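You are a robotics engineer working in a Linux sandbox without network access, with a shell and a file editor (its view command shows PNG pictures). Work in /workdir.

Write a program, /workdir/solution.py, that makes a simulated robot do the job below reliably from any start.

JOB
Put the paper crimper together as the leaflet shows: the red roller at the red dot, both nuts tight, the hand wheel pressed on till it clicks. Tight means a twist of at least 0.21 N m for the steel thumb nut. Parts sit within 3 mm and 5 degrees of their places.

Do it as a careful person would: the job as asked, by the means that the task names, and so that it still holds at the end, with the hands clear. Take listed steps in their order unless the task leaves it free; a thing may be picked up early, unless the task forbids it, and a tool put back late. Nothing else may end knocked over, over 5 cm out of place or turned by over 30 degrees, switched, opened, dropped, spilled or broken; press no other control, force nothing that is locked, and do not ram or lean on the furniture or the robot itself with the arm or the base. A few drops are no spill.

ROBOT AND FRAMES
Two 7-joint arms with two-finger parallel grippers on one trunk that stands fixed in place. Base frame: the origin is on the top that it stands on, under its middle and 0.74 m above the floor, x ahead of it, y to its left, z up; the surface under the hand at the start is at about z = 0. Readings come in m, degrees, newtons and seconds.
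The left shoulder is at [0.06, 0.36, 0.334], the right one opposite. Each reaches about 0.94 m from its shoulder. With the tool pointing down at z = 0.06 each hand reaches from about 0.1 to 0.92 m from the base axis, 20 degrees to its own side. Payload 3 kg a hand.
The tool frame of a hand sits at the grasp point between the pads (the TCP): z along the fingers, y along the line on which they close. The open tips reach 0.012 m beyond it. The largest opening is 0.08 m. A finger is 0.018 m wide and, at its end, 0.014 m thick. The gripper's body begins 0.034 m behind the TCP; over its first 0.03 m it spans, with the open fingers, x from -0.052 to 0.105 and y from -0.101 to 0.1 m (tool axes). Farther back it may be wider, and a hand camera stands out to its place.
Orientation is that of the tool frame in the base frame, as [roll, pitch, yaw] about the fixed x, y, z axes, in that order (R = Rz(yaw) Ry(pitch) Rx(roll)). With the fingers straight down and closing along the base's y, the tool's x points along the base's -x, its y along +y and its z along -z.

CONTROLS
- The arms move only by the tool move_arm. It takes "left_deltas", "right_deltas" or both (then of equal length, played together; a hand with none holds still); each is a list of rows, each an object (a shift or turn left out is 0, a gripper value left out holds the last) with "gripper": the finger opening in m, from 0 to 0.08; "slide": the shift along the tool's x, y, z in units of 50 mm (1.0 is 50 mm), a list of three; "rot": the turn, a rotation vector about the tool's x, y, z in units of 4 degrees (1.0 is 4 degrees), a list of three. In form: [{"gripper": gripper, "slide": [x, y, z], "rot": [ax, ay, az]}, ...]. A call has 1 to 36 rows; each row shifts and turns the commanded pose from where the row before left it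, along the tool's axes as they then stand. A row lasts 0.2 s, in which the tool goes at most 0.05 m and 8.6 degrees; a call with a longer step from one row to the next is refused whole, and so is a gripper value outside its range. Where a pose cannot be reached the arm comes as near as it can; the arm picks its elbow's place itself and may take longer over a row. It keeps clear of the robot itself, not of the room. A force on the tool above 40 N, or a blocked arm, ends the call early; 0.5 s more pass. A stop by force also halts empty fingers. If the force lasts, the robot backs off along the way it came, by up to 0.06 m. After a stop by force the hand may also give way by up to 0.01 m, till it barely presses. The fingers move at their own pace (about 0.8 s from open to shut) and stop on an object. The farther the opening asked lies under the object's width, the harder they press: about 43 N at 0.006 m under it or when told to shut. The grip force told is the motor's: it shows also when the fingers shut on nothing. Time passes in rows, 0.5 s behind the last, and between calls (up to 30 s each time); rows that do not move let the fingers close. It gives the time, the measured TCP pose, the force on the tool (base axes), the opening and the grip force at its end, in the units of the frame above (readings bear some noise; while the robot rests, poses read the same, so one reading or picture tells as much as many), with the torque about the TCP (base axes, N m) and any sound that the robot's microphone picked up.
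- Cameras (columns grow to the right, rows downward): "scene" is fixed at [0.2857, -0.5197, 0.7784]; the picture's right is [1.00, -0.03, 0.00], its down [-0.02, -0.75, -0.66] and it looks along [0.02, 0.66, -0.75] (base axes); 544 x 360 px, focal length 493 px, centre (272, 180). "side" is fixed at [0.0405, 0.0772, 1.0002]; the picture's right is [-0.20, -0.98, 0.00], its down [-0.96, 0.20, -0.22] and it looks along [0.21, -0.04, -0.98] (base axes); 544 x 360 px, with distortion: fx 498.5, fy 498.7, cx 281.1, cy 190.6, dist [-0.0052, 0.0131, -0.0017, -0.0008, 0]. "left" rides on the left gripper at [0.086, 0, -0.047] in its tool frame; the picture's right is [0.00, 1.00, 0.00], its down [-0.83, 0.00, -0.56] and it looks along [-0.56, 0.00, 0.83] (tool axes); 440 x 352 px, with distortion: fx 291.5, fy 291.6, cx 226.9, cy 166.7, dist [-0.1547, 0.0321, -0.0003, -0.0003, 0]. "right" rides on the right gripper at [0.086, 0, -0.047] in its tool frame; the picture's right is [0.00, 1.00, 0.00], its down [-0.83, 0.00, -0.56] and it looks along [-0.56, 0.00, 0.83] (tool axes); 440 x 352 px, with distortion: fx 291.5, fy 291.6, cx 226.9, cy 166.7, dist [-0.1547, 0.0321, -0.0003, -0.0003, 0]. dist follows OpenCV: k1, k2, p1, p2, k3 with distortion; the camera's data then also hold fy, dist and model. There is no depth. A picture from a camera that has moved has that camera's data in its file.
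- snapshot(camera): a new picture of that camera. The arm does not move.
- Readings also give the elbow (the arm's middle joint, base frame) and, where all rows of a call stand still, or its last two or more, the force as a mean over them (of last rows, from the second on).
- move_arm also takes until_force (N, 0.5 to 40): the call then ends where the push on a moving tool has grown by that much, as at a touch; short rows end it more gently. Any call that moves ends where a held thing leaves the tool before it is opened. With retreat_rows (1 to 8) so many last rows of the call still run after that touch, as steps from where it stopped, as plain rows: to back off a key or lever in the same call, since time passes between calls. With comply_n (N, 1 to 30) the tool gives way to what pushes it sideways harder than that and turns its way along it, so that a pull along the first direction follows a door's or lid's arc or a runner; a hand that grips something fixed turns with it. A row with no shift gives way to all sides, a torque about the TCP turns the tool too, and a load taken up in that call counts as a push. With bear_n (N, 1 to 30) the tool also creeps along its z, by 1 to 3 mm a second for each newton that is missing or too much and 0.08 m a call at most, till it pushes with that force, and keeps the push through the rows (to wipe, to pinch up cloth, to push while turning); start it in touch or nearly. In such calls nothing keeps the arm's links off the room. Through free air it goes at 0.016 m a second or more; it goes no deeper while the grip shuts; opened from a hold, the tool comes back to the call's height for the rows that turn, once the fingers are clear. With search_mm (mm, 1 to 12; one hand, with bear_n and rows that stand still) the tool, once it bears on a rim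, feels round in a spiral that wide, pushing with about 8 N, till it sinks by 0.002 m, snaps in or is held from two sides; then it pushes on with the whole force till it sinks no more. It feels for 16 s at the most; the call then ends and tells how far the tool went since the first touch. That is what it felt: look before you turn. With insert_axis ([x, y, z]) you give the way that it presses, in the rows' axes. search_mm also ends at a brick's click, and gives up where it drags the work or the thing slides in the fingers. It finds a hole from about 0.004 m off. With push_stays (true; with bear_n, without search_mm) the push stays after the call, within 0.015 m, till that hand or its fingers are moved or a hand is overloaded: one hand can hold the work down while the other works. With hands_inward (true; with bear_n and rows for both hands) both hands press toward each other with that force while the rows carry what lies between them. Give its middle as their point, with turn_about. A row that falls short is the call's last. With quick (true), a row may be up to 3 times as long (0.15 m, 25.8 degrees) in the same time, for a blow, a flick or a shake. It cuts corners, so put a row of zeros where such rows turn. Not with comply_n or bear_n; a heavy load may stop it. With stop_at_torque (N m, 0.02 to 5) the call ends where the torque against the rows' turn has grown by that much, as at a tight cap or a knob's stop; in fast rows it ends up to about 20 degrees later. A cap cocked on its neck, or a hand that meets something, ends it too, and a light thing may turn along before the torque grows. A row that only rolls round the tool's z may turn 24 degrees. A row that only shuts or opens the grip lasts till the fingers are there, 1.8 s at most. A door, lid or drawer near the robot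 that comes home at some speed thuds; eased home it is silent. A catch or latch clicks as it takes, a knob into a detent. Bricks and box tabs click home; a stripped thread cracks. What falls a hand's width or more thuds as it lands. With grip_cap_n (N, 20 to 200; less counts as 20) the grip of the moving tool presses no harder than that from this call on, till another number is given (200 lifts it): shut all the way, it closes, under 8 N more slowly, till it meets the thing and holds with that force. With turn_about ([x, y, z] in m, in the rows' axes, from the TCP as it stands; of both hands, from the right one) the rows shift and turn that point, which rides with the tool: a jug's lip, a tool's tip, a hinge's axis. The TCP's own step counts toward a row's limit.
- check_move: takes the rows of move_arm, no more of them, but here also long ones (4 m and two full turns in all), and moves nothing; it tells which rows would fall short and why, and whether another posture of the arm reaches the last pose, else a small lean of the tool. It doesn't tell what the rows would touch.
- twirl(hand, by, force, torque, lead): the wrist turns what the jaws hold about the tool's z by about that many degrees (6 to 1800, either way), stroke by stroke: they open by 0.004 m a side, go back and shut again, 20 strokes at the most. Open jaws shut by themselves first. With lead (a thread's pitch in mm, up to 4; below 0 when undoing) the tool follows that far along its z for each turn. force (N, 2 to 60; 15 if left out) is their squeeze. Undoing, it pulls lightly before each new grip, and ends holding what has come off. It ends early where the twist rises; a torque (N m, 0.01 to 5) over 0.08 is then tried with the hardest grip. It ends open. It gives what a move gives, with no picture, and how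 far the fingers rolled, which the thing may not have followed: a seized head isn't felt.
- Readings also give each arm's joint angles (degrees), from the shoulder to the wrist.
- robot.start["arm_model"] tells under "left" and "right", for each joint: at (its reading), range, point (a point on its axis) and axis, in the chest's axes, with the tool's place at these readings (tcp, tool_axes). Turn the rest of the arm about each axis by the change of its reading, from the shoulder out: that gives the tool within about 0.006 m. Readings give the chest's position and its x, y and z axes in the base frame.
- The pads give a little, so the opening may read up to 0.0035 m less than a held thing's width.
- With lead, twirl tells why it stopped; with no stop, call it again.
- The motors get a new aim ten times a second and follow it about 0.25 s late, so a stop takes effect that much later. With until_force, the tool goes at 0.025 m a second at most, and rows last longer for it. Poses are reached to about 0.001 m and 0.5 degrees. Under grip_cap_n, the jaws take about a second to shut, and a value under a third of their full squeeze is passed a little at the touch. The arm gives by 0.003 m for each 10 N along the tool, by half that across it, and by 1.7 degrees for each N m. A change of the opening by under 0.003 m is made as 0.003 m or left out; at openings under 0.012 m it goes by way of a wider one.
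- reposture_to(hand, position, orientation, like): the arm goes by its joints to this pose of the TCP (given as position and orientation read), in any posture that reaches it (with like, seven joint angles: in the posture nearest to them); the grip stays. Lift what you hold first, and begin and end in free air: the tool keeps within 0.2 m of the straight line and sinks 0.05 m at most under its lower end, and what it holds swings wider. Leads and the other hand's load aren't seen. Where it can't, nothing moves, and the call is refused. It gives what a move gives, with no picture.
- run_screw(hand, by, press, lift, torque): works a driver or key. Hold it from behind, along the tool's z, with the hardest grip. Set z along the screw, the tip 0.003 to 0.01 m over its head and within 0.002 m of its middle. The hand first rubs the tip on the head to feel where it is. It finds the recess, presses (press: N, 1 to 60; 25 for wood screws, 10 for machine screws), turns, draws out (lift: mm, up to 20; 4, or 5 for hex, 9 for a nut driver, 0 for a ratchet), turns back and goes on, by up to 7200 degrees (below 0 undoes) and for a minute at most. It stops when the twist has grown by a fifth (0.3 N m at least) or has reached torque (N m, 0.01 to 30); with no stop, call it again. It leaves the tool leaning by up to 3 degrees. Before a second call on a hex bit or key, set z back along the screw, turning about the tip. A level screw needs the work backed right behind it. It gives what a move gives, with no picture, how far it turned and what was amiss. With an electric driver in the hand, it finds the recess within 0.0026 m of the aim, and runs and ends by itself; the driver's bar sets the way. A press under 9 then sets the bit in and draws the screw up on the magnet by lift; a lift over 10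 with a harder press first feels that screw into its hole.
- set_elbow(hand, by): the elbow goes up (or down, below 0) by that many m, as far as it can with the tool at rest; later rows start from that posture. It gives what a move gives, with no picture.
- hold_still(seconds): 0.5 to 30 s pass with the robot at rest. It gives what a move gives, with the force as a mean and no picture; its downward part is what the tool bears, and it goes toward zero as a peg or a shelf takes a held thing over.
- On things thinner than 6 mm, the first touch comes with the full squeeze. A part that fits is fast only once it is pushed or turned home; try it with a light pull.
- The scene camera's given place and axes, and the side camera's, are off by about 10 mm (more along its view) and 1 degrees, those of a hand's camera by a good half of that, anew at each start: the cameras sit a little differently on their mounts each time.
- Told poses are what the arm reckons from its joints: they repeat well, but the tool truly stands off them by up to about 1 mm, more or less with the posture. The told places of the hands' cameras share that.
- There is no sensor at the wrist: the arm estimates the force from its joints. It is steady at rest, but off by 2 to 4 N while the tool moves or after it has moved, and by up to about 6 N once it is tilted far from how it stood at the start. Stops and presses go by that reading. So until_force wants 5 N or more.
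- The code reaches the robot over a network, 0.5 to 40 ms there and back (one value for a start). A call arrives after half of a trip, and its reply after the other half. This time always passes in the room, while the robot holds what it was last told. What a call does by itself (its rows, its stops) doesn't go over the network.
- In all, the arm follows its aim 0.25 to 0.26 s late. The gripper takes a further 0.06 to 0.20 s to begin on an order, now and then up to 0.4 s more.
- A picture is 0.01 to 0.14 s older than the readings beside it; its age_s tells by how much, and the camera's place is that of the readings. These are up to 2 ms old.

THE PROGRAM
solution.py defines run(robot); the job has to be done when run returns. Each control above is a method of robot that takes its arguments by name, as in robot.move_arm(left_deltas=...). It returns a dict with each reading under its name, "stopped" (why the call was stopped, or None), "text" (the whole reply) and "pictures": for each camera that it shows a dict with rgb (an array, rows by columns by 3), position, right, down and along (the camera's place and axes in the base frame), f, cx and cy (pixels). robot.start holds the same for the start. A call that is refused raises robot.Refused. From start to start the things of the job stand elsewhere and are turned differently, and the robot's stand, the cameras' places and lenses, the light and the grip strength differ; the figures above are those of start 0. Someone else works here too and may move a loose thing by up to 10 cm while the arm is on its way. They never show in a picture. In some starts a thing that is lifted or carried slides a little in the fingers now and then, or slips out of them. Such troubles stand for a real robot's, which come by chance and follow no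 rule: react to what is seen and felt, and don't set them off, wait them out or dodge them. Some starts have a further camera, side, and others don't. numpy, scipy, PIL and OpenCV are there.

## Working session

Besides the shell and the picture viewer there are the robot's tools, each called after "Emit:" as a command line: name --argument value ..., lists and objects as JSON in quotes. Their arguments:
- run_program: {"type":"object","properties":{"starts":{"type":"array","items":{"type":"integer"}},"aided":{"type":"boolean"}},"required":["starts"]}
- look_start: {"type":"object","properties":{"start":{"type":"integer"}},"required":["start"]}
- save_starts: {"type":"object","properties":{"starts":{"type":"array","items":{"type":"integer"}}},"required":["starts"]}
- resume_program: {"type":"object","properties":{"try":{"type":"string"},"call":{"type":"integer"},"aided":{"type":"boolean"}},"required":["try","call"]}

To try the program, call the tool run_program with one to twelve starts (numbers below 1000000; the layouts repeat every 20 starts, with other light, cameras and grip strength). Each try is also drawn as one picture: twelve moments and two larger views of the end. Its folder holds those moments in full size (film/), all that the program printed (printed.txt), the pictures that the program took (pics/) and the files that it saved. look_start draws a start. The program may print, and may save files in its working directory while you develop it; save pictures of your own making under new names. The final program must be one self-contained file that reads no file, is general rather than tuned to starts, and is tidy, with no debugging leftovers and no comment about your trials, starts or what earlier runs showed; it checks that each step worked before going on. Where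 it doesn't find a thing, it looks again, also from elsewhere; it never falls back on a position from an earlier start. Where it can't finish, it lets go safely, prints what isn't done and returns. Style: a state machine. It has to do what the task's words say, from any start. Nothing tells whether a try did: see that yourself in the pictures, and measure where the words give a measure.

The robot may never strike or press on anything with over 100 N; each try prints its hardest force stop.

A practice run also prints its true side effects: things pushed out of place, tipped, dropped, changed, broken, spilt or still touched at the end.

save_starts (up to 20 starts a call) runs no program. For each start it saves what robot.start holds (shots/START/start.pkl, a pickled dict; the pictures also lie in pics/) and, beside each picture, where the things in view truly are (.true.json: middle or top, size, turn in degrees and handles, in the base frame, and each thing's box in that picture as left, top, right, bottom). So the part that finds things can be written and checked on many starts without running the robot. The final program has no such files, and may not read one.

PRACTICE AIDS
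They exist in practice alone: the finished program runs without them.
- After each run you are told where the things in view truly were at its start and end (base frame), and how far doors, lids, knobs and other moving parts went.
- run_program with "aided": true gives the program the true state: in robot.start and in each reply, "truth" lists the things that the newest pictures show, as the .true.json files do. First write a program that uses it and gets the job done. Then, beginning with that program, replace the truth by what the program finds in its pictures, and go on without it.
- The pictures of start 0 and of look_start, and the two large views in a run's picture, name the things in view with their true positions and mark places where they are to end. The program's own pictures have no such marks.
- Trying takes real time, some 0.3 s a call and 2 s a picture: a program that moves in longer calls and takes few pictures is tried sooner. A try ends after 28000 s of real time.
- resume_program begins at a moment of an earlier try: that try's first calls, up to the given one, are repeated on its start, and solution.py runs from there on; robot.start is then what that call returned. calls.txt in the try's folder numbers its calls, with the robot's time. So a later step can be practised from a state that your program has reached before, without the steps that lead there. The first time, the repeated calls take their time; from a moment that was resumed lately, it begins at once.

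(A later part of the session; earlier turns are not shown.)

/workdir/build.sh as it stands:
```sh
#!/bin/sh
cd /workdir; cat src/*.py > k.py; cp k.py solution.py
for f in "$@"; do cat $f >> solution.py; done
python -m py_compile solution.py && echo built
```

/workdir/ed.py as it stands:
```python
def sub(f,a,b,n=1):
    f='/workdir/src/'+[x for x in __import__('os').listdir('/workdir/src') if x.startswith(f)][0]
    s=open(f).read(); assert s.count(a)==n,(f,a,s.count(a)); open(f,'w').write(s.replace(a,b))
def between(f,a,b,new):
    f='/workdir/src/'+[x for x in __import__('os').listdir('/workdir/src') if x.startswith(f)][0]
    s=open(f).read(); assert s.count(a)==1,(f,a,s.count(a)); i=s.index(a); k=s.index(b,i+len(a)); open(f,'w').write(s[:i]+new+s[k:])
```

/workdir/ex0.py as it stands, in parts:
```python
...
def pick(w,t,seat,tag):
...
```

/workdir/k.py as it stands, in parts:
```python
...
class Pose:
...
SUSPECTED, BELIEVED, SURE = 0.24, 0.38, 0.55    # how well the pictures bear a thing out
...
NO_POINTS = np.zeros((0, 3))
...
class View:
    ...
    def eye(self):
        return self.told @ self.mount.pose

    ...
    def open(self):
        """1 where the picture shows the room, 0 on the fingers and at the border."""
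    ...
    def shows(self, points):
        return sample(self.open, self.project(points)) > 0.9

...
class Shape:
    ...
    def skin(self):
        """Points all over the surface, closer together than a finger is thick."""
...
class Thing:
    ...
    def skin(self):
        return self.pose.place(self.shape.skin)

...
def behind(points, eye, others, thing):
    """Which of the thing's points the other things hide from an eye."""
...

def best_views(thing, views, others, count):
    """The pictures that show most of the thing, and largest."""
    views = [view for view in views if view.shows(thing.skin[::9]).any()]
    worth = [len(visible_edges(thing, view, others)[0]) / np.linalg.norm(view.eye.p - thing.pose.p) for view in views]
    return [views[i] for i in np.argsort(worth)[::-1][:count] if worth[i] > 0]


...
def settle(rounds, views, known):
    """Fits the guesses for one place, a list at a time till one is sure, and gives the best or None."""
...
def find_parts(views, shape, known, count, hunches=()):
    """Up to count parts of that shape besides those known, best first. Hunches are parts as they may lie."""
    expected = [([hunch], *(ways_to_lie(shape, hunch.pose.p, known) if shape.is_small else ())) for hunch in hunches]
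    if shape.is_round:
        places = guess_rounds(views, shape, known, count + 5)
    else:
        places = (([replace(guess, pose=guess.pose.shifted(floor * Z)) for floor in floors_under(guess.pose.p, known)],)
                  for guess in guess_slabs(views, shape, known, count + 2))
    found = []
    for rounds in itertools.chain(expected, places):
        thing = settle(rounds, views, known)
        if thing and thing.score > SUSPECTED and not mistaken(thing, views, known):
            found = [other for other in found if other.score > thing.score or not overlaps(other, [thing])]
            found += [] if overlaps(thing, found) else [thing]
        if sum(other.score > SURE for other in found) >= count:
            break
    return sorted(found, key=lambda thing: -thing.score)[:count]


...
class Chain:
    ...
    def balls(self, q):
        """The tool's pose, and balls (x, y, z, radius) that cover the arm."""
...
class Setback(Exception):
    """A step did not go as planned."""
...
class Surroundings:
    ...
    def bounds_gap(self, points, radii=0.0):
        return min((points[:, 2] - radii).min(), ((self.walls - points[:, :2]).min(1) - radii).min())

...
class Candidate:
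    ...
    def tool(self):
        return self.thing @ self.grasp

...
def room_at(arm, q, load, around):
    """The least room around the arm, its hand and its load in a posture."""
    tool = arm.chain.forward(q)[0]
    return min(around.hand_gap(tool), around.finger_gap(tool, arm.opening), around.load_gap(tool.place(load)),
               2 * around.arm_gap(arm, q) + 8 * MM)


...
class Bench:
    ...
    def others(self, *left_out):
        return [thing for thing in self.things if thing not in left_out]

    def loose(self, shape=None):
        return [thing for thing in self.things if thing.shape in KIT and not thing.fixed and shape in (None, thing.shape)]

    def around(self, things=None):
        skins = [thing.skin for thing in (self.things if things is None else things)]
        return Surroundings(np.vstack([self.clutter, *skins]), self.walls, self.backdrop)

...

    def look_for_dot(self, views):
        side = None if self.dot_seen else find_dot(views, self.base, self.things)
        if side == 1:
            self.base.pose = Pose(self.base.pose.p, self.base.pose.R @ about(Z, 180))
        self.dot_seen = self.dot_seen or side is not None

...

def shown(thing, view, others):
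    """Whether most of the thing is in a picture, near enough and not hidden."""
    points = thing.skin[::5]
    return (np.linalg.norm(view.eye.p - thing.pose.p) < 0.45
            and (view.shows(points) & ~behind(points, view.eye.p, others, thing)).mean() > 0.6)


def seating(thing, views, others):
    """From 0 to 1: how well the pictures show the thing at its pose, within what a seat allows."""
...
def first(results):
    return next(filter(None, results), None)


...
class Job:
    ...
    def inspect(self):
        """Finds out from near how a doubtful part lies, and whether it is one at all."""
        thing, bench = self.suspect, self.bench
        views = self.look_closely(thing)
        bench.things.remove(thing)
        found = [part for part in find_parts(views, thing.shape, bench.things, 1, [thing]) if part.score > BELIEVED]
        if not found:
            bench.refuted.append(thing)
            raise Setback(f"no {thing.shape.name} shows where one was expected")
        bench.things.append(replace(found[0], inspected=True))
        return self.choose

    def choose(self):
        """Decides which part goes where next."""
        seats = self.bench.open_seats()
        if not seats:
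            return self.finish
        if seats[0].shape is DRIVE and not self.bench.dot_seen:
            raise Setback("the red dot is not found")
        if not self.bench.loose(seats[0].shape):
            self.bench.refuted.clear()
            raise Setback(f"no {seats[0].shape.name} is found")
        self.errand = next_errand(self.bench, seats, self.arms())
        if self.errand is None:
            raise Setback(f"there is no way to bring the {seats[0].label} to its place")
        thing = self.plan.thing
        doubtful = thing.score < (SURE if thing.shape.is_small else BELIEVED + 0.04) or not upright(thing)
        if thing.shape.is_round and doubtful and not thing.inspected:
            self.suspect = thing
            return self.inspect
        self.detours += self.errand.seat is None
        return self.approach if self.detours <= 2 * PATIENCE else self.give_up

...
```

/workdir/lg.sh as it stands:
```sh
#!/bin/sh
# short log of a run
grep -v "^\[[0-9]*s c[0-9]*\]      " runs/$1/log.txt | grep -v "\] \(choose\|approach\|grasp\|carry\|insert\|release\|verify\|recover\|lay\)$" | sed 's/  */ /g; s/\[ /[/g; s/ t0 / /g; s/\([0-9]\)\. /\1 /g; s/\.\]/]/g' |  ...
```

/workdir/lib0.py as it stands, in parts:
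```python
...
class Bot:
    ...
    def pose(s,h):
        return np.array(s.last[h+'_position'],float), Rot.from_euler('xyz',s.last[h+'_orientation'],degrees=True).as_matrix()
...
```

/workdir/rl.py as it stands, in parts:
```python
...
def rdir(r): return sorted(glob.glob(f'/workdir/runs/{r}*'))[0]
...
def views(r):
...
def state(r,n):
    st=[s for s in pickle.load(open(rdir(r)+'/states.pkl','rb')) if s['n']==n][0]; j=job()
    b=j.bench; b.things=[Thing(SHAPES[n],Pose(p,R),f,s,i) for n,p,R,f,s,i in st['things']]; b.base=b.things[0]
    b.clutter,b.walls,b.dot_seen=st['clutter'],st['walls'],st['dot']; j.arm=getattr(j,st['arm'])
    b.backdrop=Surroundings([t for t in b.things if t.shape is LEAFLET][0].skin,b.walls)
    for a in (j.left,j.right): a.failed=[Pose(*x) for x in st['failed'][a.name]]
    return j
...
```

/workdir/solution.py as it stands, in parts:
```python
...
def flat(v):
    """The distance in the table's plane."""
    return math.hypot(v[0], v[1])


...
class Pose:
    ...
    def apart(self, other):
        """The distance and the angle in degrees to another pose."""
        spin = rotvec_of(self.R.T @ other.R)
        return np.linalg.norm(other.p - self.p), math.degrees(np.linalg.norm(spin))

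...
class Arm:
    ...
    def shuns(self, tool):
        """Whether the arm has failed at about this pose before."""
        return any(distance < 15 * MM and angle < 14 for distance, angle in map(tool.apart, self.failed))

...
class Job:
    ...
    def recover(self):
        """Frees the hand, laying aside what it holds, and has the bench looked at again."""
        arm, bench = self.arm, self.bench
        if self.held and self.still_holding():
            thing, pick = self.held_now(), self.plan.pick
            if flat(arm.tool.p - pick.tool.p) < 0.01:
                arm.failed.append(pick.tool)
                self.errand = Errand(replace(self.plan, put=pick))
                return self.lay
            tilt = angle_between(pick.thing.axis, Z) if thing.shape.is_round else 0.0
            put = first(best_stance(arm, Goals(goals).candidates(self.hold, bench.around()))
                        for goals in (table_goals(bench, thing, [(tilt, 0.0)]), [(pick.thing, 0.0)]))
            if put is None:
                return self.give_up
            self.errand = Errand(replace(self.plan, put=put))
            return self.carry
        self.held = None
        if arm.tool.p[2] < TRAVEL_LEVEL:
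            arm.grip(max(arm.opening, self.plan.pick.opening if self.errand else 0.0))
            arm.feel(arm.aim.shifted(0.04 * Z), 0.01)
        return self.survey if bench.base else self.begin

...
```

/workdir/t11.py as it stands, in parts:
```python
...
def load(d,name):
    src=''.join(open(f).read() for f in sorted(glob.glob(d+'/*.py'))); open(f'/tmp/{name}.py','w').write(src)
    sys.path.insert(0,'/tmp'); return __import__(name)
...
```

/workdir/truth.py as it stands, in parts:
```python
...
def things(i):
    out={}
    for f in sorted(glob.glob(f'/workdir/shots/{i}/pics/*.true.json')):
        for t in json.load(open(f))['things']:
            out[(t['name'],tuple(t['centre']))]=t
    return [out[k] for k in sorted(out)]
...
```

```bash
cd /workdir && python - <<'E'
from ed import *
sub('25','''        thing = settle(rounds, views, known)
        if thing and thing.score > SUSPECTED and not''','''        thing = settle(rounds, views, known)
        if thing and sum(shown(thing, view, known) for view in views) < min(2, len(views)):
            thing.score *= 0.7
        if thing and thing.score > SUSPECTED and not''')
sub('25','''    """Up to count parts of that shape besides those known, best first. Hunches are parts as they may lie."""
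''','''    """Up to count parts of that shape besides those known, best first. Hunches are parts as they may lie.

    What only one picture of several shows counts for less.
    """
''')
s='''def shown(thing, view, others):
    """Whether most of the thing is in a picture, near enough and not hidden."""
    points = thing.skin[::5]
    return (np.linalg.norm(view.eye.p - thing.pose.p) < 0.45
            and (view.shows(points) & ~behind(points, view.eye.p, others, thing)).mean() > 0.6)


'''
sub('70',s,'')
sub('25','def best_views(',s+'def best_views(')
sub('70','''    def look_for_dot(self''','''    def refute(self, things):
        """Forgets some things, and takes nothing at their places for such a part again unless it is sure."""
        self.things = self.others(*things)
        self.refuted += things

    def look_for_dot(self''')
sub('80','''        bench.things.remove(thing)
        found = [part for part in find_parts(views, thing.shape, bench.things, 1, [thing]) if part.score > BELIEVED]
        if not found:
            bench.refuted.append(thing)
            raise Setback(f"no {thing.shape.name} shows where one was expected")
        bench.things.append(replace(found[0], inspected=True))
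''','''        found = find_parts(views, thing.shape, bench.others(thing), 1, [thing])
        if not found or found[0].score < BELIEVED:
            bench.refute([thing])
            raise Setback(f"no {thing.shape.name} shows where one was expected")
        bench.things = [*bench.others(thing), replace(found[0], inspected=True)]
''')
sub('80','''        if self.errand is None:
''','''        if self.errand is None:
            self.bench.refute([part for part in self.bench.loose(seats[0].shape) if not part.inspected])
''')
E
./build.sh; export OMP_NUM_THREADS=1 OPENBLAS_NUM_THREADS=1; (timeout 570 python dry.py q 0 1 2 3 4 5 6 7 8 9 > /tmp/o1 2>&1 &); timeout 570 python dry.py q 10 11 12 13 14 15 16 17 18 19 > /tmp/o2 2>&1; sleep 5; cat /tmp/o1 /tmp/o2 | grep -v "^  [0-9.]*s  [lr] .*-> ('" | sed 's/  */ /g' | cut -c1-150
```

```text
built
== 0
 8.5s r nut[255.1 141.6 9. ] t0 -> table[ 465. -200. 9.] t0 cost 4.3 | y-0 p8 c3.3 | y45 p8 c0.5
total 120s 13 errands r6 r10 r0 r0 r4 r1 r2 r3 r5 r5 r0 r1 r2 DONE
== 1
total 41s 12 errands r7 r7 r0 r1 r2 l3 r3 r2 r3 r0 r2 r1 DONE
== 2
 0.6s r nut[472.6 154.4 9. ] t0 -> table[300. 265. 9.] t0 cost 3.1 | y-130 p8 c2.6 | y135 p8 c0.3
total 32s 13 errands r7 r4 r0 r0 r1 r2 r1 r2 r2 r0 r3 r1 r2 DONE
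== 3
 2.5s l bush[472.1 150.8 8. ] t0 -> table[315. -80. 8.] t0 cost 4.5 | y160 p8 c3.6 | y180 p8 c0.3
total 68s 13 errands r8 r6 r0 r0 r2 l3 l4 r10 r2 r4 r0 l7 l2 DONE
== 4
 5.2s r bush[389.9 139.6 26. ] t0 -> table[240. -50. 8.] t0 cost 5.4 | y140 p-24 c4.3 | y-0 p-24 c0.5
total 47s 13 errands r3 r4 r0 r0 r2 r5 r2 r2 r2 r2 r0 r1 r2 DONE
== 5
total 42s 12 errands r3 r5 r0 r0 r2 r2 r0 r2 r2 r0 r0 r5 DONE
== 6
 16.6s r bush[327.6 12.5 26. ] t0 -> table[210. 10. 8.] t0 cost 9.8 | y-160 p-48 c4.1 | y-90 p-48 c4.5
 10.0s r bush[324.9 215.4 8. ] t180 -> table[210. 145. 8.] t180 cost 3.3 | y80 p-0 c0.8 | y90 p-0 c1.3
 11.7s r bush[210. 145. 8.] t180 -> table[210. -35. 12.5] t110 cost 8.5 | y140 p24 c1.2 | y90 p-46 c5.1
 7.8s r bush[210. -35. 10.4] t90 -> table[210. -35. 9.6] t21 cost 7.7 | y-90 p-44 c3.6 | y-135 p25 c3.6
 4.2s r nut[196.9 240.2 9. ] t0 -> table[210. 145. 9.] t0 cost 3.9 | y120 p24 c1.8 | y90 p24 c1.6
total 108s 17 errands r3 l7 l0 l0 l2 l2 r3 r10 r3 r3 r8 r8 r3 r1 r4 r2 r2 DONE
== 7
 10.8s r plate[255.6 305.5 5. ] t0 -> table[240. 100. 5.] t0 cost 6.6 | y78 p-0 c3.0 | y-0 p-0 c0.1
total 60s 13 errands r3 r4 r12 l2 l2 l2 r7 r0 r2 r3 r1 r2 r2 DONE
== 8
== 10
 9.0s r nut[148.1 -2.7 9. ] t0 -> table[ 225. -170. 9.] t0 cost 4.0 | y30 p-40 c2.5 | y45 p-40 c1.1
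total 57s 13 errands r3 r4 r0 r0 r2 r2 r3 r2 l5 r3 r4 l3 l2 DONE
== 11
 5.0s l bush[223.9 -8.1 9.3] t57 -> table[225. -80. 8.] t0 cost 4.2 | y83 p24 c3.0 | y-0 p-33 c0.7
total 45s 13 errands r3 l4 l0 l0 l2 l2 l6 l3 l4 l4 l1 l2 l2 DONE
== 12
 5.1s r bush[ 386.8 -203.4 9.3] t57 -> table[240. -20. 9.3] t57 cost 3.5 | y10 p-0 c1.6 | y-9 p-0 c0.7
 5.6s r bush[240. -20. 9.3] t57 -> table[240. -20. 8.7] t7 cost 2.1 | y90 p-32 c0.7 | y135 p18 c1.0
total 57s 14 errands r3 r5 r0 r0 r2 l3 r3 r3 r4 r2 r2 r0 l2 l1 DONE
== 13
total 66s 12 errands r5 r4 r0 r1 r2 r2 r0 r3 r3 r1 r3 r2 DONE
== 14
total 44s 12 errands r4 r4 r0 r0 r2 r2 r0 r3 r13 r2 r2 r3 DONE
== 15
 4.9s r red roller[568.6 -35. 15. ] t90 -> table[ 570. -140. 15.] t90 cost 6.8 | y-177 p-20 c3.4 | y-0 p-20 c0.6
 1.8s r hand wheel[477.9 157.1 13.5] t0 -> table[570. -50. 13.5] t0 cost 3.1 | y-160 p-0 c2.4 | y45 p-0 c0.1
 13.5s r bush[183.2 79. 8. ] t180 -> table[255. -80. 12.5] t110 cost 7.7 | y160 p24 c1.3 | y90 p-46 c4.2
 4.4s r bush[255. -80. 10.4] t90 -> table[255. -80. 9.6] t21 cost 7.3 | y-90 p-44 c3.1 | y-135 p25 c3.6
 3.5s r nut[479.9 62.5 9. ] t0 -> table[300. -65. 9.] t0 cost 1.7 | y150 p8 c1.1 | y180 p8 c0.3
 4.3s r nut[204.4 223.8 9. ] t0 -> table[255. 145. 9.] t0 cost 2.8 | y110 p16 c2.0 | y135 p16 c0.6
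total 52s 18 errands r3 r3 r7 r5 r0 r2 r2 r3 r0 r2 r8 r7 r3 r2 r1 r3 r1 r0 DONE
== 16
total 61s 12 errands r5 r3 r0 r3 r2 r3 r2 r2 r4 r3 r3 r4 DONE
== 17
 10.2s r idle roller[461.4 121.1 55. ] t0 -> table[315. 325. 55.] t0 cost 0.5 | y-0 p-0 c0.0 | y45 p-0 c0.3
 4.6s r bush[334.5 92.9 10.4] t90 -> table[255. 100. 9.6] t21 cost 9.4 | y5 p20 c2.2 | y-90 p-49 c6.6
 9.5s r bush[412.3 -70.8 8. ] t180 -> table[255. -5. 8.] t180 cost 4.1 | y100 p-0 c1.8 | y-0 p-0 c0.2
 11.5s r bush[255. -5. 8.] t180 -> table[255. -5. 12.5] t110 cost 8.3 | y110 p24 c1.5 | y-90 p-46 c4.5
 5.2s r bush[255. -5. 10.4] t90 -> table[255. -5. 9.6] t21 cost 6.3 | y90 p-44 c2.2 | y-135 p25 c3.6
total 69s 17 errands r3 r0 r4 r0 r1 r2 r2 r1 r9 r2 r4 r8 r6 r2 r0 r1 r3 DONE
== 18
total 37s 12 errands r10 r4 r0 r0 r2 r2 r0 r2 r6 r0 r1 r4 DONE
== 19
total 46s 12 errands r5 r6 r6 r0 r2 r2 r0 r2 r2 r1 r2 r1 DONE
```

```bash
cd /workdir && tail -12 /tmp/o1 | sed 's/  */ /g' | cut -c1-150; cat > t34.py <<'E'
from rl import *
raw=pickle.load(open(rdir('032_start7')+'/views.pkl','rb'))[-1]; j=state('032_start7',395); a=j.left
a.q=raw['q']; a.tool=a.aim=Pose(raw['p'],raw['R']); a.opening=.054; ar=j.bench.around(); print(a.q,a.tool.p*1e3,a.parked,a.home)
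for e in (a.parked,a.home):
    print([round(room_at(a,q,NO_POINTS,ar)*1e3) for q in np.linspace(a.q,e,12)])
    print([round(ar.bounds_gap(a.chain.balls(q)[1][:13,:3],a.chain.balls(q)[1][:13,3])*1e3) for q in np.linspace(a.q,e,12)])
E
python t34.py
```

```text
== 7
 16.1s r bush[287.8 177.2 8. ] t0 -> ('lower bush', -15.5) cost 3.1 | y110 p-0 c0.5 | y70 p-0 c1.4
 13.3s r bush[307.8 115.3 8. ] t0 -> ('lower bush', 15.5) cost 3.5 | y-0 p-0 c0.1 | y-120 p-0 c2.2
 4.0s r red roller[487.4 -28. 15. ] t90 -> ('red roller', -15.5) cost 11.6 | y-0 p-32 c3.8 | y170 p58 c5.0
 10.8s r plate[255.6 305.5 5. ] t0 -> table[240. 100. 5.] t0 cost 6.6 | y78 p-0 c3.0 | y-0 p-0 c0.1
 9.2s r bush[238.9 -83.7 8. ] t0 -> ('upper bush', 15.5) cost 3.4 | y30 p-8 c1.0 | y50 p-8 c1.2
total 60s 13 errands r3 r4 r12 l2 l2 l2 r7 r0 r2 r3 r1 r2 r2 DONE
== 8
 11.7s r bush[327. -9.2 8. ] t0 -> ('lower bush', -15.5) cost 2.6 | y-0 p-0 c0.0 | y70 p-0 c1.4
 13.1s r bush[299. -63.5 8. ] t0 -> ('lower bush', 15.5) cost 3.7 | y110 p-0 c0.3 | y-120 p-0 c2.2
 7.7s l sleeve[460.3 447.4 66. ] t0 -> ('sleeve', 66) cost 3.2 | y-0 p-0 c0.0 | y30 p-0 c1.1
 2.3s l bush[463.9 101.7 8. ] t0 -> table[285. 10. 8.] t0 cost 4.3 | y140 p8 c3.7 | y180 p8 c0.2
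[-78.9 -98.6  69.2 173.7  73.1 125.8   6.4] [266.4 356.4 190.4] [-22.9 -40.2  15.  110.2  10.2 108.7 -98. ] [ 23.1 -30.1  15.  143.3   8.2  66.2  32.8]
[-40, -57, -60, -67, -53, -28, 0, 20, 20, 20, 20, 20]
[22, 62, 104, 144, 178, 203, 217, 221, 215, 198, 164, 133]
[-40, -59, -64, -28, 1, 20, 20, 20, 20, 20, 20, 20]
[22, 64, 106, 146, 182, 213, 211, 161, 118, 84, 62, 51]
```

```bash
cd /workdir && python - <<'E'
from ed import *
sub('80','''            if flat(arm.tool.p - pick.tool.p) < 0.01:
''','''            if flat(arm.tool.p - pick.tool.p) < 0.01 and arm.tool.apart(pick.tool)[1] < 3 and not arm.shuns(pick.tool):
''')
E
./build.sh dev.py; export OMP_NUM_THREADS=1 OPENBLAS_NUM_THREADS=1; tail -5 /tmp/o1 | cut -c1-150; timeout 500 python dry.py q 9 | tail -7 | cut -c1-150; head -3 solution.py; grep -c "development hooks" solution.py
```

```text
built
== 8
  11.7s  r bush[327.   -9.2   8. ] t0 -> ('lower bush', -15.5) cost 2.6 | y-0 p-0 c0.0 | y70 p-0 c1.4
  13.1s  r bush[299.  -63.5   8. ] t0 -> ('lower bush', 15.5) cost 3.7 | y110 p-0 c0.3 | y-120 p-0 c2.2
  7.7s  l sleeve[460.3 447.4  66. ] t0 -> ('sleeve', 66) cost 3.2 | y-0 p-0 c0.0 | y30 p-0 c1.1
  2.3s  l bush[463.9 101.7   8. ] t0 -> table[285.  10.   8.] t0 cost 4.3 | y140 p8 c3.7 | y180 p8 c0.2
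  9.7s  r bush[299.8 -96.2  18. ] t0 -> ('lower bush', 15.5) cost 4.1 | y-0 p-0 c0.9 | y-110 p-0 c2.1
  6.8s  r red roller[512.4  90.3  15. ] t90 -> table[255. 145.  15.] t90 cost 3.8 | y-11 p-10 c2.0 | y90 p-10 c0.8
  8.5s  r bush[285.8 323.1   8. ] t0 -> ('upper bush', -15.5) cost 3.1 | y40 p-8 c0.6 | y30 p-8 c1.3
  19.2s  r bush[457.1  17.9  10.4] t90 -> table[255.   70.   10.4] t90 cost 2.2 | y90 p0 c1.7 | y-165 p0 c0.3
  5.2s  r bush[255.   70.   10.4] t90 -> table[255.   70.    9.6] t21 cost 6.2 | y-45 p-44 c2.1 | y-135 p25 c3.6
  1.9s  r nut[412.5  46.    9. ] t0 -> table[300.  -5.   9.] t0 cost 3.2 | y130 p8 c2.6 | y90 p8 c0.2
total 77s 16 errands r3 r4 r4 r5 r0 r2 r3 r0 r3 r2 r6 r2 r2 r3 r0 r5 DONE
"""Assembles the paper crimper that the leaflet shows."""

import itertools
1
```

Emit:
run_program --starts '[6,7,0,3,9,14]' --aided true

```text
start 6: the program ran to its end; ended at 1594 s after 805 calls; force stops 0; side effects: none; picture: runs/034_start6/film.png
truly, at the start (base frame, m): brass bush middle [0.339, 0.073, 0.026], turned -96.0 degrees; brass bush middle [0.325, 0.216, 0.008], turned 31.0 degrees; spacer sleeve middle [0.42, 0.324, 0.066], turned -87.0 degrees; idle roller middle [0.493, 0.354, 0.055], turned -18.0 degrees; brass bush middle [0.202, -0.097, 0.008], turned -28.0 degrees; brass bush middle [0.328, 0.013, 0.026], turned -115.0 degrees; spacer sleeve middle [0.335, -0.202, 0.066], turned -89.0 degrees; drive roller middle [0.397, 0.003, 0.062], turned -90.0 degrees; bearing plate middle [0.17, 0.092, 0.005], turned 33.0 degrees; steel thumb nut middle [0.197, 0.24, 0.009], turned -135.0 degrees; steel thumb nut middle [0.314, -0.061, 0.009], turned -125.0 degrees; hand wheel middle [0.421, 0.17, 0.014], turned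 -165.0 degrees; paper crimper leaflet middle [0.582, 0.067, 0.133], turned -88.0 degrees; parts block middle [0.391, 0.291, 0.022], turned -87.0 degrees; parts block middle [0.304, -0.171, 0.022], turned -89.0 degrees
truly, at the end (base frame, m): brass bush middle [0.358, 0.06, 0.109], turned 124.0 degrees; brass bush middle [0.358, 0.091, 0.109], turned 29.0 degrees; spacer sleeve middle [0.359, 0.141, 0.058], turned -56.0 degrees; idle roller middle [0.357, 0.091, 0.062], turned -139.0 degrees; brass bush middle [0.358, 0.06, 0.019], turned 142.0 degrees; brass bush middle [0.358, 0.091, 0.019], turned -5.0 degrees; spacer sleeve middle [0.358, 0.009, 0.058], turned 141.0 degrees; drive roller middle [0.358, 0.06, 0.069], turned -90.0 degrees; bearing plate middle [0.358, 0.075, 0.103], turned -90.0 degrees; steel thumb nut middle [0.358, 0.141, 0.117], turned 90.0 degrees; steel thumb nut middle [0.358, 0.009, 0.117], turned 180.0 degrees; hand wheel middle [0.358, 0.06, 0.133], turned -155.0 degrees
carry: the right hand did not arrive (stopped in row 4 (right hand): the held thing left the tool; the commanded pose is now the measured one)
lower bush: in place
lower bush: in place
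red roller: in place
idle roller: in place
sleeve: in place
sleeve: in place
plate: in place
upper bush: in place
carry: the right hand did not arrive (it fell short)
carry: the left arm finds no clear way
upper bush: in place
thumb nut: in place
thumb nut: in place
hand wheel: in place
The crimper is put together.

start 7: the program ran to its end; ended at 368 s after 210 calls; force stops 0; side effects: none; picture: runs/034_start7/film.png
truly, at the start (base frame, m): brass bush middle [0.307, 0.115, 0.008], turned 106.0 degrees; brass bush middle [0.31, 0.241, 0.008], turned 10.0 degrees; spacer sleeve middle [0.476, 0.311, 0.066], turned -91.0 degrees; idle roller middle [0.58, 0.37, 0.055], turned -168.0 degrees; brass bush middle [0.287, 0.177, 0.008], turned -121.0 degrees; brass bush middle [0.238, -0.084, 0.008], turned 175.0 degrees; spacer sleeve middle [0.452, -0.182, 0.066], turned -100.0 degrees; drive roller middle [0.487, -0.028, 0.015], turned -90.0 degrees; bearing plate middle [0.255, 0.306, 0.005], turned -102.0 degrees; steel thumb nut middle [0.334, 0.162, 0.009], turned 168.0 degrees; steel thumb nut middle [0.256, -0.038, 0.009], turned 58.0 degrees; hand wheel middle [0.488, 0.139, 0.014], turned -105.0 degrees; paper crimper leaflet middle [0.641, 0.07, 0.133], turned -89.0 degrees; parts block middle [0.427, -0.147, 0.022], turned -100.0 degrees; brass thumb nut middle [0.508, -0.33, 0.009], turned 90.0 degrees; parts block middle [0.444, 0.281, 0.022], turned -91.0 degrees
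truly, at the end (base frame, m): brass bush middle [0.408, 0.091, 0.019], turned -24.0 degrees; brass bush middle [0.31, 0.241, 0.008], turned 10.0 degrees; spacer sleeve middle [0.408, 0.141, 0.058], turned -61.0 degrees; idle roller middle [0.408, 0.091, 0.062], turned 81.0 degrees; brass bush middle [0.408, 0.06, 0.019], turned -73.0 degrees; brass bush middle [0.238, -0.084, 0.008], turned 175.0 degrees; spacer sleeve middle [0.408, 0.009, 0.058], turned 127.0 degrees; drive roller middle [0.408, 0.06, 0.069], turned -179.0 degrees; bearing plate middle [0.258, 0.303, 0.005], turned -101.0 degrees; steel thumb nut middle [0.334, 0.162, 0.009], turned 168.0 degrees; steel thumb nut middle [0.256, -0.038, 0.009], turned 58.0 degrees; hand wheel middle [0.488, 0.139, 0.014], turned -105.0 degrees
lower bush: in place
lower bush: in place
red roller: in place
idle roller: in place
sleeve: in place
sleeve: in place
carry: the right hand did not arrive (it fell short)
inspect: the right hand did not arrive (it fell short)
survey: the right hand did not arrive (it fell short)
survey: the right hand did not arrive (it fell short)
survey: the right hand did not arrive (it fell short)
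survey: the right hand did not arrive (it fell short)
survey: the right hand did not arrive (it fell short)
survey: the right hand did not arrive (it fell short)
survey: the right hand did not arrive (it fell short)
Not done: plate, upper bush, upper bush, thumb nut, thumb nut, hand wheel.

start 0: the program ran to its end; ended at 955 s after 377 calls; force stops 0; side effects: none; picture: runs/034_start0/film.png
truly, at the start (base frame, m): brass bush middle [0.299, 0.037, 0.026], turned 121.0 degrees; brass bush middle [0.245, 0.252, 0.008], turned -53.0 degrees; spacer sleeve middle [0.403, 0.319, 0.066], turned -89.0 degrees; idle roller middle [0.392, 0.102, 0.055], turned 166.0 degrees; brass bush middle [0.139, 0.121, 0.008], turned -125.0 degrees; brass bush middle [0.312, 0.104, 0.026], turned 16.0 degrees; spacer sleeve middle [0.356, -0.188, 0.066], turned -91.0 degrees; drive roller middle [0.324, -0.067, 0.062], turned -95.0 degrees; bearing plate middle [0.136, -0.014, 0.005], turned -123.0 degrees; steel thumb nut middle [0.255, 0.141, 0.009], turned -146.0 degrees; steel thumb nut middle [0.236, -0.04, 0.009], turned 131.0 degrees; hand wheel middle [0.391, 0.013, 0.014], turned -32.0 degrees; paper crimper leaflet middle [0.544, 0.085, 0.133], turned -91.0 degrees; parts block middle [0.372, 0.288, 0.022], turned -89.0 degrees; parts block middle [0.326, -0.157, 0.022], turned -91.0 degrees; brass thumb nut middle [0.408, -0.33, 0.009], turned 90.0 degrees
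truly, at the end (base frame, m): brass bush middle [0.308, 0.091, 0.019], turned -78.0 degrees; brass bush middle [0.308, 0.06, 0.109], turned -166.0 degrees; spacer sleeve middle [0.308, 0.009, 0.058], turned -39.0 degrees; idle roller middle [0.308, 0.091, 0.062], turned -133.0 degrees; brass bush middle [0.308, 0.091, 0.109], turned 45.0 degrees; brass bush middle [0.308, 0.06, 0.019], turned -164.0 degrees; spacer sleeve middle [0.308, 0.141, 0.058], turned -61.0 degrees; drive roller middle [0.308, 0.06, 0.069], turned -96.0 degrees; bearing plate middle [0.308, 0.075, 0.103], turned 90.0 degrees; steel thumb nut middle [0.308, 0.141, 0.117], turned -167.0 degrees; steel thumb nut middle [0.308, 0.009, 0.117], turned 63.0 degrees; hand wheel middle [0.308, 0.06, 0.133], turned 178.0 degrees
lower bush: in place
lower bush: in place
red roller: in place
idle roller: in place
sleeve: in place
sleeve: in place
plate: in place
upper bush: in place
upper bush: in place
thumb nut: in place
thumb nut: in place
hand wheel: in place
The crimper is put together.

start 3: the program ran to its end; ended at 562 s after 333 calls; force stops 0; side effects: none; picture: runs/034_start3/film.png
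truly, at the start (base frame, m): brass bush middle [0.275, 0.255, 0.008], turned -58.0 degrees; brass bush middle [0.472, 0.151, 0.008], turned 93.0 degrees; spacer sleeve middle [0.491, 0.42, 0.066], turned -98.0 degrees; idle roller middle [0.428, 0.267, 0.055], turned 3.0 degrees; brass bush middle [0.414, 0.144, 0.026], turned 54.0 degrees; brass bush middle [0.439, 0.189, 0.026], turned -82.0 degrees; spacer sleeve middle [0.491, -0.101, 0.066], turned -82.0 degrees; drive roller middle [0.472, 0.082, 0.062], turned -95.0 degrees; bearing plate middle [0.227, 0.289, 0.005], turned 80.0 degrees; steel thumb nut middle [0.349, 0.387, 0.009], turned -178.0 degrees; steel thumb nut middle [0.251, -0.007, 0.009], turned -79.0 degrees; hand wheel middle [0.499, 0.253, 0.014], turned -10.0 degrees; paper crimper leaflet middle [0.646, 0.189, 0.133], turned -89.0 degrees; parts block middle [0.456, 0.394, 0.022], turned -98.0 degrees; parts block middle [0.456, -0.075, 0.022], turned -82.0 degrees
truly, at the end (base frame, m): brass bush middle [0.275, 0.255, 0.008], turned -58.0 degrees; brass bush middle [0.316, -0.08, 0.008], turned 113.0 degrees; spacer sleeve middle [0.408, 0.241, 0.058], turned -68.0 degrees; idle roller middle [0.408, 0.19, 0.062], turned 63.0 degrees; brass bush middle [0.408, 0.16, 0.019], turned 7.0 degrees; brass bush middle [0.408, 0.19, 0.019], turned -112.0 degrees; spacer sleeve middle [0.408, 0.11, 0.058], turned -32.0 degrees; drive roller middle [0.409, 0.16, 0.069], turned -96.0 degrees; bearing plate middle [0.228, 0.289, 0.005], turned 80.0 degrees; steel thumb nut middle [0.349, 0.387, 0.009], turned -178.0 degrees; steel thumb nut middle [0.251, -0.007, 0.009], turned -79.0 degrees; hand wheel middle [0.499, 0.253, 0.014], turned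 -10.0 degrees
lower bush: in place
lower bush: in place
red roller: in place
idle roller: in place
sleeve: in place
sleeve: in place
carry: the right hand did not arrive (it fell short)
inspect: no plate shows where one was expected
survey: the right hand did not arrive (it fell short)
choose: there is no way to bring the plate to its place
choose: there is no way to bring the plate to its place
choose: there is no way to bring the plate to its place
choose: there is no way to bring the plate to its place
choose: there is no way to bring the plate to its place
choose: there is no way to bring the plate to its place
Not done: plate, upper bush, upper bush, thumb nut, thumb nut, hand wheel.

start 9: the program ran to its end; ended at 1396 s after 660 calls; force stops 0; side effects: none; picture: runs/034_start9/film.png
truly, at the start (base frame, m): brass bush middle [0.286, 0.323, 0.008], turned 129.0 degrees; brass bush middle [0.457, 0.019, 0.01], turned -60.0 degrees; spacer sleeve middle [0.417, 0.411, 0.066], turned -67.0 degrees; idle roller middle [0.491, 0.267, 0.055], turned -7.0 degrees; brass bush middle [0.407, 0.181, 0.026], turned 15.0 degrees; brass bush middle [0.3, -0.096, 0.018], turned -56.0 degrees; spacer sleeve middle [0.477, -0.079, 0.066], turned -88.0 degrees; drive roller middle [0.512, 0.091, 0.015], turned -11.0 degrees; bearing plate middle [0.284, -0.028, 0.005], turned 115.0 degrees; steel thumb nut middle [0.285, 0.253, 0.009], turned -106.0 degrees; steel thumb nut middle [0.412, 0.047, 0.009], turned 73.0 degrees; hand wheel middle [0.482, 0.137, 0.014], turned -147.0 degrees; paper crimper leaflet middle [0.639, 0.175, 0.133], turned -90.0 degrees; parts block middle [0.4, 0.371, 0.022], turned -67.0 degrees; parts block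 middle [0.444, -0.05, 0.022], turned -88.0 degrees; brass thumb nut middle [0.508, -0.23, 0.009], turned 90.0 degrees
truly, at the end (base frame, m): brass bush middle [0.408, 0.19, 0.019], turned 43.0 degrees; brass bush middle [0.408, 0.191, 0.109], turned -116.0 degrees; spacer sleeve middle [0.408, 0.241, 0.058], turned -87.0 degrees; idle roller middle [0.408, 0.19, 0.062], turned 64.0 degrees; brass bush middle [0.408, 0.16, 0.109], turned 142.0 degrees; brass bush middle [0.408, 0.16, 0.019], turned 14.0 degrees; spacer sleeve middle [0.408, 0.109, 0.058], turned -37.0 degrees; drive roller middle [0.407, 0.16, 0.069], turned -35.0 degrees; bearing plate middle [0.408, 0.176, 0.103], turned 90.0 degrees; steel thumb nut middle [0.408, 0.109, 0.117], turned -151.0 degrees; steel thumb nut middle [0.408, 0.241, 0.117], turned 40.0 degrees; hand wheel middle [0.407, 0.16, 0.133], turned 52.0 degrees
approach: the bush is no longer where it was
lower bush: in place
lower bush: in place
red roller: in place
idle roller: in place
sleeve: in place
sleeve: in place
plate: in place
upper bush: in place
upper bush: in place
thumb nut: in place
carry: the right hand did not arrive (stopped in row 4 (right hand): the held thing left the tool; the commanded pose is now the measured one)
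thumb nut: in place
hand wheel: in place
The crimper is put together.

start 14: the program ran to its end; ended at 1348 s after 753 calls; force stops 0; side effects: none; picture: runs/034_start14/film.png
truly, at the start (base frame, m): brass bush middle [0.349, 0.028, 0.008], turned -68.0 degrees; brass bush middle [0.377, 0.371, 0.008], turned -18.0 degrees; spacer sleeve middle [0.479, 0.316, 0.066], turned -90.0 degrees; idle roller middle [0.509, 0.147, 0.055], turned 12.0 degrees; brass bush middle [0.425, 0.052, 0.026], turned 97.0 degrees; brass bush middle [0.263, -0.054, 0.008], turned -56.0 degrees; spacer sleeve middle [0.485, -0.129, 0.066], turned -60.0 degrees; drive roller middle [0.494, 0.008, 0.062], turned 102.0 degrees; bearing plate middle [0.234, 0.1, 0.005], turned -141.0 degrees; steel thumb nut middle [0.282, 0.304, 0.009], turned 78.0 degrees; steel thumb nut middle [0.225, -0.07, 0.009], turned -57.0 degrees; hand wheel middle [0.494, 0.067, 0.014], turned 90.0 degrees; parts block middle [0.448, 0.285, 0.022], turned -90.0 degrees; paper crimper leaflet middle [0.642, 0.087, 0.133], turned -90.0 degrees; brass thumb nut middle [0.508, -0.33, 0.009], turned 90.0 degrees; parts block middle [0.443, -0.118, 0.022], turned -60.0 degrees
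truly, at the end (base frame, m): brass bush middle [0.408, 0.091, 0.019], turned 172.0 degrees; brass bush middle [0.408, 0.059, 0.019], turned 94.0 degrees; spacer sleeve middle [0.479, 0.316, 0.066], turned -90.0 degrees; idle roller middle [0.555, -0.214, 0.055], turned 12.0 degrees; brass bush middle [0.321, 0.233, 0.01], turned -3.0 degrees; brass bush middle [0.263, -0.054, 0.008], turned -56.0 degrees; spacer sleeve middle [0.485, -0.129, 0.066], turned -60.0 degrees; drive roller middle [0.474, 0.037, 0.023], turned -80.0 degrees; bearing plate middle [0.234, 0.1, 0.005], turned -141.0 degrees; steel thumb nut middle [0.282, 0.304, 0.009], turned 78.0 degrees; steel thumb nut middle [0.225, -0.07, 0.009], turned -57.0 degrees; hand wheel middle [0.516, 0.092, 0.018], turned 78.0 degrees
carry: the right arm was stopped on its way (stopped (right hand): the held thing left the tool; the commanded pose is now the measured one)
lower bush: in place
verify: the red roller is not in its place
insert: the red roller does not go in
verify: the red roller is not in its place
lower bush: in place
inspect: no red roller shows where one was expected
choose: no red roller is found
inspect: no red roller shows where one was expected
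choose: no red roller is found
inspect: no red roller shows where one was expected
choose: no red roller is found
inspect: no red roller shows where one was expected
choose: no red roller is found
inspect: no red roller shows where one was expected
Not done: red roller, idle roller, sleeve, sleeve, plate, upper bush, upper bush, thumb nut, thumb nut, hand wheel.
```

```bash
cd /workdir; sed -n '/PLAN.*plate/,$p' runs/034_start7/log.txt | sed 's/  */ /g' | cut -c1-190 | head -36; echo; sed -n '/PLAN.*plate/,$p' runs/034_start3/log.txt | sed 's/  */ /g' | cut -c1-190 | head -40
```

```text
[393s c182] PLAN 16s right plate[255.3 305.6 5. ] t0 s0.70 -> table[240. 100. 5.] t0 cost 6.6 hold [39. 0. 8.5] | yaw78 pit-0 o80 c3.0 | yaw-0 pit-0 o54 c0.1
[393s c182] approach
[395s c183] move_ l [407.5 141.7 187.2] w31.3 F [2.4, -0.5, -0.8] 
[396s c184] repos l [359.7 329.7 620.1] w31.3 F [1.3, 0.9, 1.9] 
[397s c185] REFUSED reposture_to it found no way there; nothing moved
[398s c186] repos r [277. 341.5 226.7] w44.3 F [0.3, -1.6, 0.8] 
[398s c187] move_ r [277.9 340.4 227.1] w79.9 F [-0.6, -1.1, 0.0] 
[399s c190] move_ r [277.1 341.3 58.5] w79.9 F [0.4, 0.0, -0.7] 
[400s c191] err [ 0.9 -0.9 0. ]
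[400s c191] grasp
[400s c192] move_ r [278.5 339.7 24.2] w79.9 F [0.8, 0.3, -1.6] 
[401s c193] move_ r [278.6 340.4 14.1] w79.9 F [0.1, -1.1, -0.6] {'until_force': 10} 
[402s c194] move_ r [278.2 340.7 14.4] w40.0 F [-0.2, -0.4, -0.5] 
[403s c195] move_ r [278.6 340.4 37.8] w40.0 F [-0.5, -1.3, -3.5] 
[403s c195] carry
[404s c196] move_ r [279.4 341. 360.9] w40.0 F [0.1, -1.1, -1.8] 
[404s c196] SETBACK the right hand did not arrive (it fell short)
[404s c196] recover
[404s c196] lay
[406s c198] move_ r [277.1 339.5 28.3] w40.0 F [1.8, -1.3, -2.2] 
[408s c199] move_ r [266.3 343. 14.3] w40.0 F [0.3, -0.2, 0.0] {'until_force': 6} row 12 (right hand): the force on the tool changed by as much as was asked; the commanded pose now 
[408s c200] move_ r [266.3 343. 14.1] w79.9 F [0.1, 0.0, -0.1] 
[409s c201] move_ r [266.7 342.6 58.9] w79.9 F [0.2, 0.5, -2.5] 
[409s c201] inspect
[412s c202] move_ r [267.1 343.2 361.1] w79.9 F [0.8, -0.1, -1.1] 
[412s c202] SETBACK the right hand did not arrive (it fell short)
[412s c202] recover
[412s c202] survey
[412s c203] move_ r [267.3 343.2 360.6] w79.9 F [0.7, -0.1, -1.1] 
[412s c203] SETBACK the right hand did not arrive (it fell short)
[412s c203] recover
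[412s c203] survey
[413s c204] move_ r [267.3 343.2 360.6] w79.9 F [0.8, -0.1, -1.1] 
[413s c204] SETBACK the right hand did not arrive (it fell short)
[413s c204] recover
[413s c204] survey

[365s c189] PLAN 15s right plate[226.9 288.1 5. ] t0 s0.71 -> ('plate', 0) cost 9.7 hold [32.5 0. 42.2] | yaw-100 pit-40 o54 c4.7 | yaw-90 pit-40 o54 c0.9
[365s c189] approach
[366s c190] move_ l [299.7 -79.9 186.6] w34.8 F [-0.5, 0.5, -0.5] 
[367s c191] repos l [360.4 329.8 620.1] w34.8 F [0.1, 0.5, -0.3] 
[368s c192] repos r [218.5 237.1 190.5] w31.9 F [-0.2, 1.6, 0.9] 
[369s c193] move_ r [217.8 237.1 190.4] w53.9 F [1.0, 2.3, 2.2] 
[370s c196] move_ r [217.5 236.9 61.4] w53.9 F [0.0, 1.1, 1.3] 
[371s c197] err [ 0.2 -1.5 0. ]
[371s c197] grasp
[371s c198] move_ r [218.5 236.2 25. ] w53.9 F [0.1, 2.5, 2.6] 
[371s c199] move_ r [217.8 236.1 16.9] w53.9 F [-1.2, 0.2, 0.6] {'until_force': 10} 
[372s c200] move_ r [217.8 236.1 16.9] w39.6 F [-0.9, 0.5, 0.7] 
[373s c201] move_ r [217.8 235.9 40.8] w39.6 F [-0.8, 2.0, -1.9] 
[373s c201] carry
[375s c202] move_ r [218.2 235.4 253.3] w39.6 F [-0.1, 0.8, -1.2] 
[375s c202] SETBACK the right hand did not arrive (it fell short)
[375s c202] recover
[375s c202] lay
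[376s c204] move_ r [218.7 236.5 31.6] w39.6 F [0.0, 1.4, 0.8] 
[377s c205] move_ r [218.9 236.7 16.9] w39.6 F [0.0, 2.1, 3.1] {'until_force': 6} row 10 (right hand): the force on the tool changed by as much as was asked; the commanded pose now 
[378s c206] move_ r [218.9 236.7 16.8] w53.7 F [0.1, 1.6, 2.2] 
[378s c207] move_ r [218.6 236.7 61.4] w53.7 F [-1.1, 2.3, 0.0] 
[378s c207] inspect
[381s c207] SETBACK no plate shows where one was expected
[381s c207] recover
[382s c208] move_ r [218.8 236.7 61.3] w53.7 F [-1.0, 2.4, 0.0] 
[382s c209] move_ r [218.7 236.5 101.7] w53.7 F [-0.1, 1.5, 0.3] 
[382s c209] survey
[383s c210] move_ r [218.8 237.1 230.9] w53.7 F [0.5, 1.5, -0.2] 
[383s c211] REFUSED reposture_to it found no way there; nothing moved
[383s c212] move_ r [219.1 236.2 253.7] w53.7 F [-1.7, 2.7, -1.1] 
[383s c212] SETBACK the right hand did not arrive (it fell short)
[383s c212] recover
[383s c212] survey
[384s c213] repos r [ 320.1 -149.9 329.9] w53.7 F [-0.3, 1.7, -0.4] 
[385s c214] move_ r [ 320.3 -150. 330.3] w79.6 F [-0.3, 2.0, -0.3] 
[385s c215] move_ r [ 320.2 -150. 330.3] w79.6 F [-0.4, 2.2, 0.0] 
[386s c217] move_ r [319.1 50.8 329.4] w79.6 F [-0.6, 0.4, 0.1] 
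[387s c219] move_ r [320.1 199.8 330.1] w79.6 F [-0.6, 1.1, 0.9] 
[388s c221] move_ r [340.5 169.7 330.2] w79.6 F [-1.2, 1.2, 0.5] 
```

```bash
cd /workdir && ./lg.sh 034_start14 170 | grep -v " err \|survey$\|inspect$" | cut -d' ' -f2- | sed 's/walls.*90\.[0-9] //; s/plate\[[^;]*; //; s/sleeve\[[^;]*; //g' | head -50
```

```text
c0] begin
c34] walls [747.6 533 ] dot True base [408.3 75.2 9 ] 89.9 red roller[494.3 8 62 ] s0.69; sleeve[479.3 
c34] PLAN 17s right bush[424.9 51.8 26 ] s0.62 -> ('lower bush', -15.5) cost 3.8 hold [-0.5 0 14 ] | yaw100 pit-8 o35 c0.2 | yaw120 pit-8 o35 c2.4
c46] SETBACK the right arm was stopped on its way (stopped (right hand): the held thing left the tool; the commanded pose is now the measured one)
c66] seating 0.43 bush[408.3 59.7 19 ] s0.00 9
c66] walls [747.6 533 ] dot True base [408.3 75.2 9 ] 89.9 red roller[493.9 8.1 62 ] s0.69; sleeve[479.
c66] PLAN 22s right bush[349 28.2 8 ] s0.73 -> ('lower bush', 15.5) cost 5.5 hold [0 0 14] | yaw10 pit-0 o35 c1.6 | yaw-110 pit-0 o35 c2.7
c82] over seat [0.3 0.1 0.1]
c85] seating 0.72 bush[408.3 90.7 19 ] s0.73 1
c85] seating 0.72 bush[408.3 90.7 19 ] s1.00 1
c85] true seat [-0.3 0.3 0 ] 0
c85] PLAN 1s right red roller[493.9 8.1 62 ] s0.69 -> ('red roller', -15.5) cost 0.2 hold [0 0 47] | yaw-0 pit-0 o22 c0.0 | yaw-0 pit-0 o22 c0.0
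c106] sag 0.0 [3 -0.1 1 ]
c108] sag 0.0 [2.9 -0.2 1 ]
c109] over seat [2.6 -1.9 7.7]
c112] seating 0.00 red roller[408.3 59.7 69 ] s0.69 1
c124] seating 0.02 red roller[408.3 59.7 69 ] s1.00 4
c124] SETBACK the red roller is not in its place
c144] GONE hand wheel[493.5 66.9 13.5] s0.55 ([0.513, 0.07, 0.018], 45)
c144] walls [747.6 533 ] dot True base [408.3 75.2 9 ] 89.9 idle roller[
c144] PLAN 8s right red roller[420.4 25.8 33 ] t90 s0.46 -> table[300 -140 15] t90 cost 4.2 hold [0 7 18] | yaw75 pit-20 o80 c2.6 | yaw-0 pit-20 o80 c0.6
c158] walls [747.6 533 ] dot True base [408.3 75.2 9 ] 89.9 idle roller[
c158] PLAN 7s right red roller[420.6 25.6 33 ] t90 s0.45 -> table[300 -140 15] t90 cost 3.7 hold [-0 7 18] | yaw76 pit-20 o80 c2.1 | yaw-0 pit-20 o80 c0.6
c189] walls [747.6 533 ] dot True base [408.3 75.2 9 ] 89.9 idle roller[
c189] PLAN 7s left red roller[298.9 -139.6 15.3] t90 s0.54 -> ('red roller', -15.5) cost 6.0 hold [-17.8 0 9.6] | yaw-89 pit20 o44 c0.6 | yaw170 pit-70 o44 c2.7
c211] sag 0.0 [-1.1 0.3 0.2]
c213] sag 0.0 [-1.1 0.3 0.2]
c215] sag 0.0 [-2.1 0.9 1 ]
c217] sag 0.0 [-1.8 0.4 1 ]
c217] SETBACK the red roller does not go in
c239] walls [747.6 533 ] dot True base [408.3 75.2 9 ] 89.9 idle roller[
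c239] PLAN 3s left red roller[301.4 -138.9 16.1] t90 s0.49 -> ('red roller', -15.5) cost 4.4 hold [-19 0 4.4] | yaw-135 pit4 o44 c0.1 | yaw170 pit-86 o44 c3.1
c258] sag 0.0 [2.3 -0.6 -0.5]
c260] sag 0.0 [2.5 -0.6 -0.6]
c261] over seat [-1.3 3.7 6.9]
c264] seating 0.00 red roller[408.3 59.7 69 ] s0.49 1
c274] seating 0.01 red roller[408.3 59.7 69 ] s1.00 4
c274] SETBACK the red roller is not in its place
c286] GONE hand wheel[511.7 69.9 17.3] t47 s0.52 ([0.516, 0.092, 0.018], 45)
c307] seating 0.08 bush[408.3 59.7 19 ] s0.43 10
c307] walls [747.6 533 ] dot True base [408.3 75.2 9 ] 89.9 idle roller[
c307] PLAN 45s right bush[393.2 62.3 26 ] t180 s0.58 -> table[315 235 12] t104 cost 7.8 hold [-2.7 0 9.9] | yaw-160 pit-56 o35 c2.7 | yaw90 pit20 o35 c2.0
c321] walls [747.6 533 ] dot True base [408.3 75.2 9 ] 89.9 idle roller[
c321] PLAN 29s right bush[393.4 62.4 26 ] t180 s0.63 -> table[315 235 12] t104 cost 7.8 hold [-2.7 0 9.9] | yaw-160 pit-56 o35 c2.7 | yaw90 pit20 o35 c2.0
c354] walls [747.6 533 ] dot True base [408.3 75.2 9 ] 89.9 idle roller[
c354] PLAN 13s right bush[377.2 371.3 8 ] s0.73 -> ('lower bush', -15.5) cost 3.9 hold [0 0 14] | yaw-0 pit-0 o35 c1.1 | yaw110 pit-0 o35 c1.6
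c372] sag -0.5 [-0.6 0.5 -0.5]
c373] over seat [0.6 -1.3 0.3]
c376] seating 0.45 bush[408.3 59.7 19 ] s0.73 1
c376] seating 0.45 bush[408.3 59.7 19 ] s1.00 1
```

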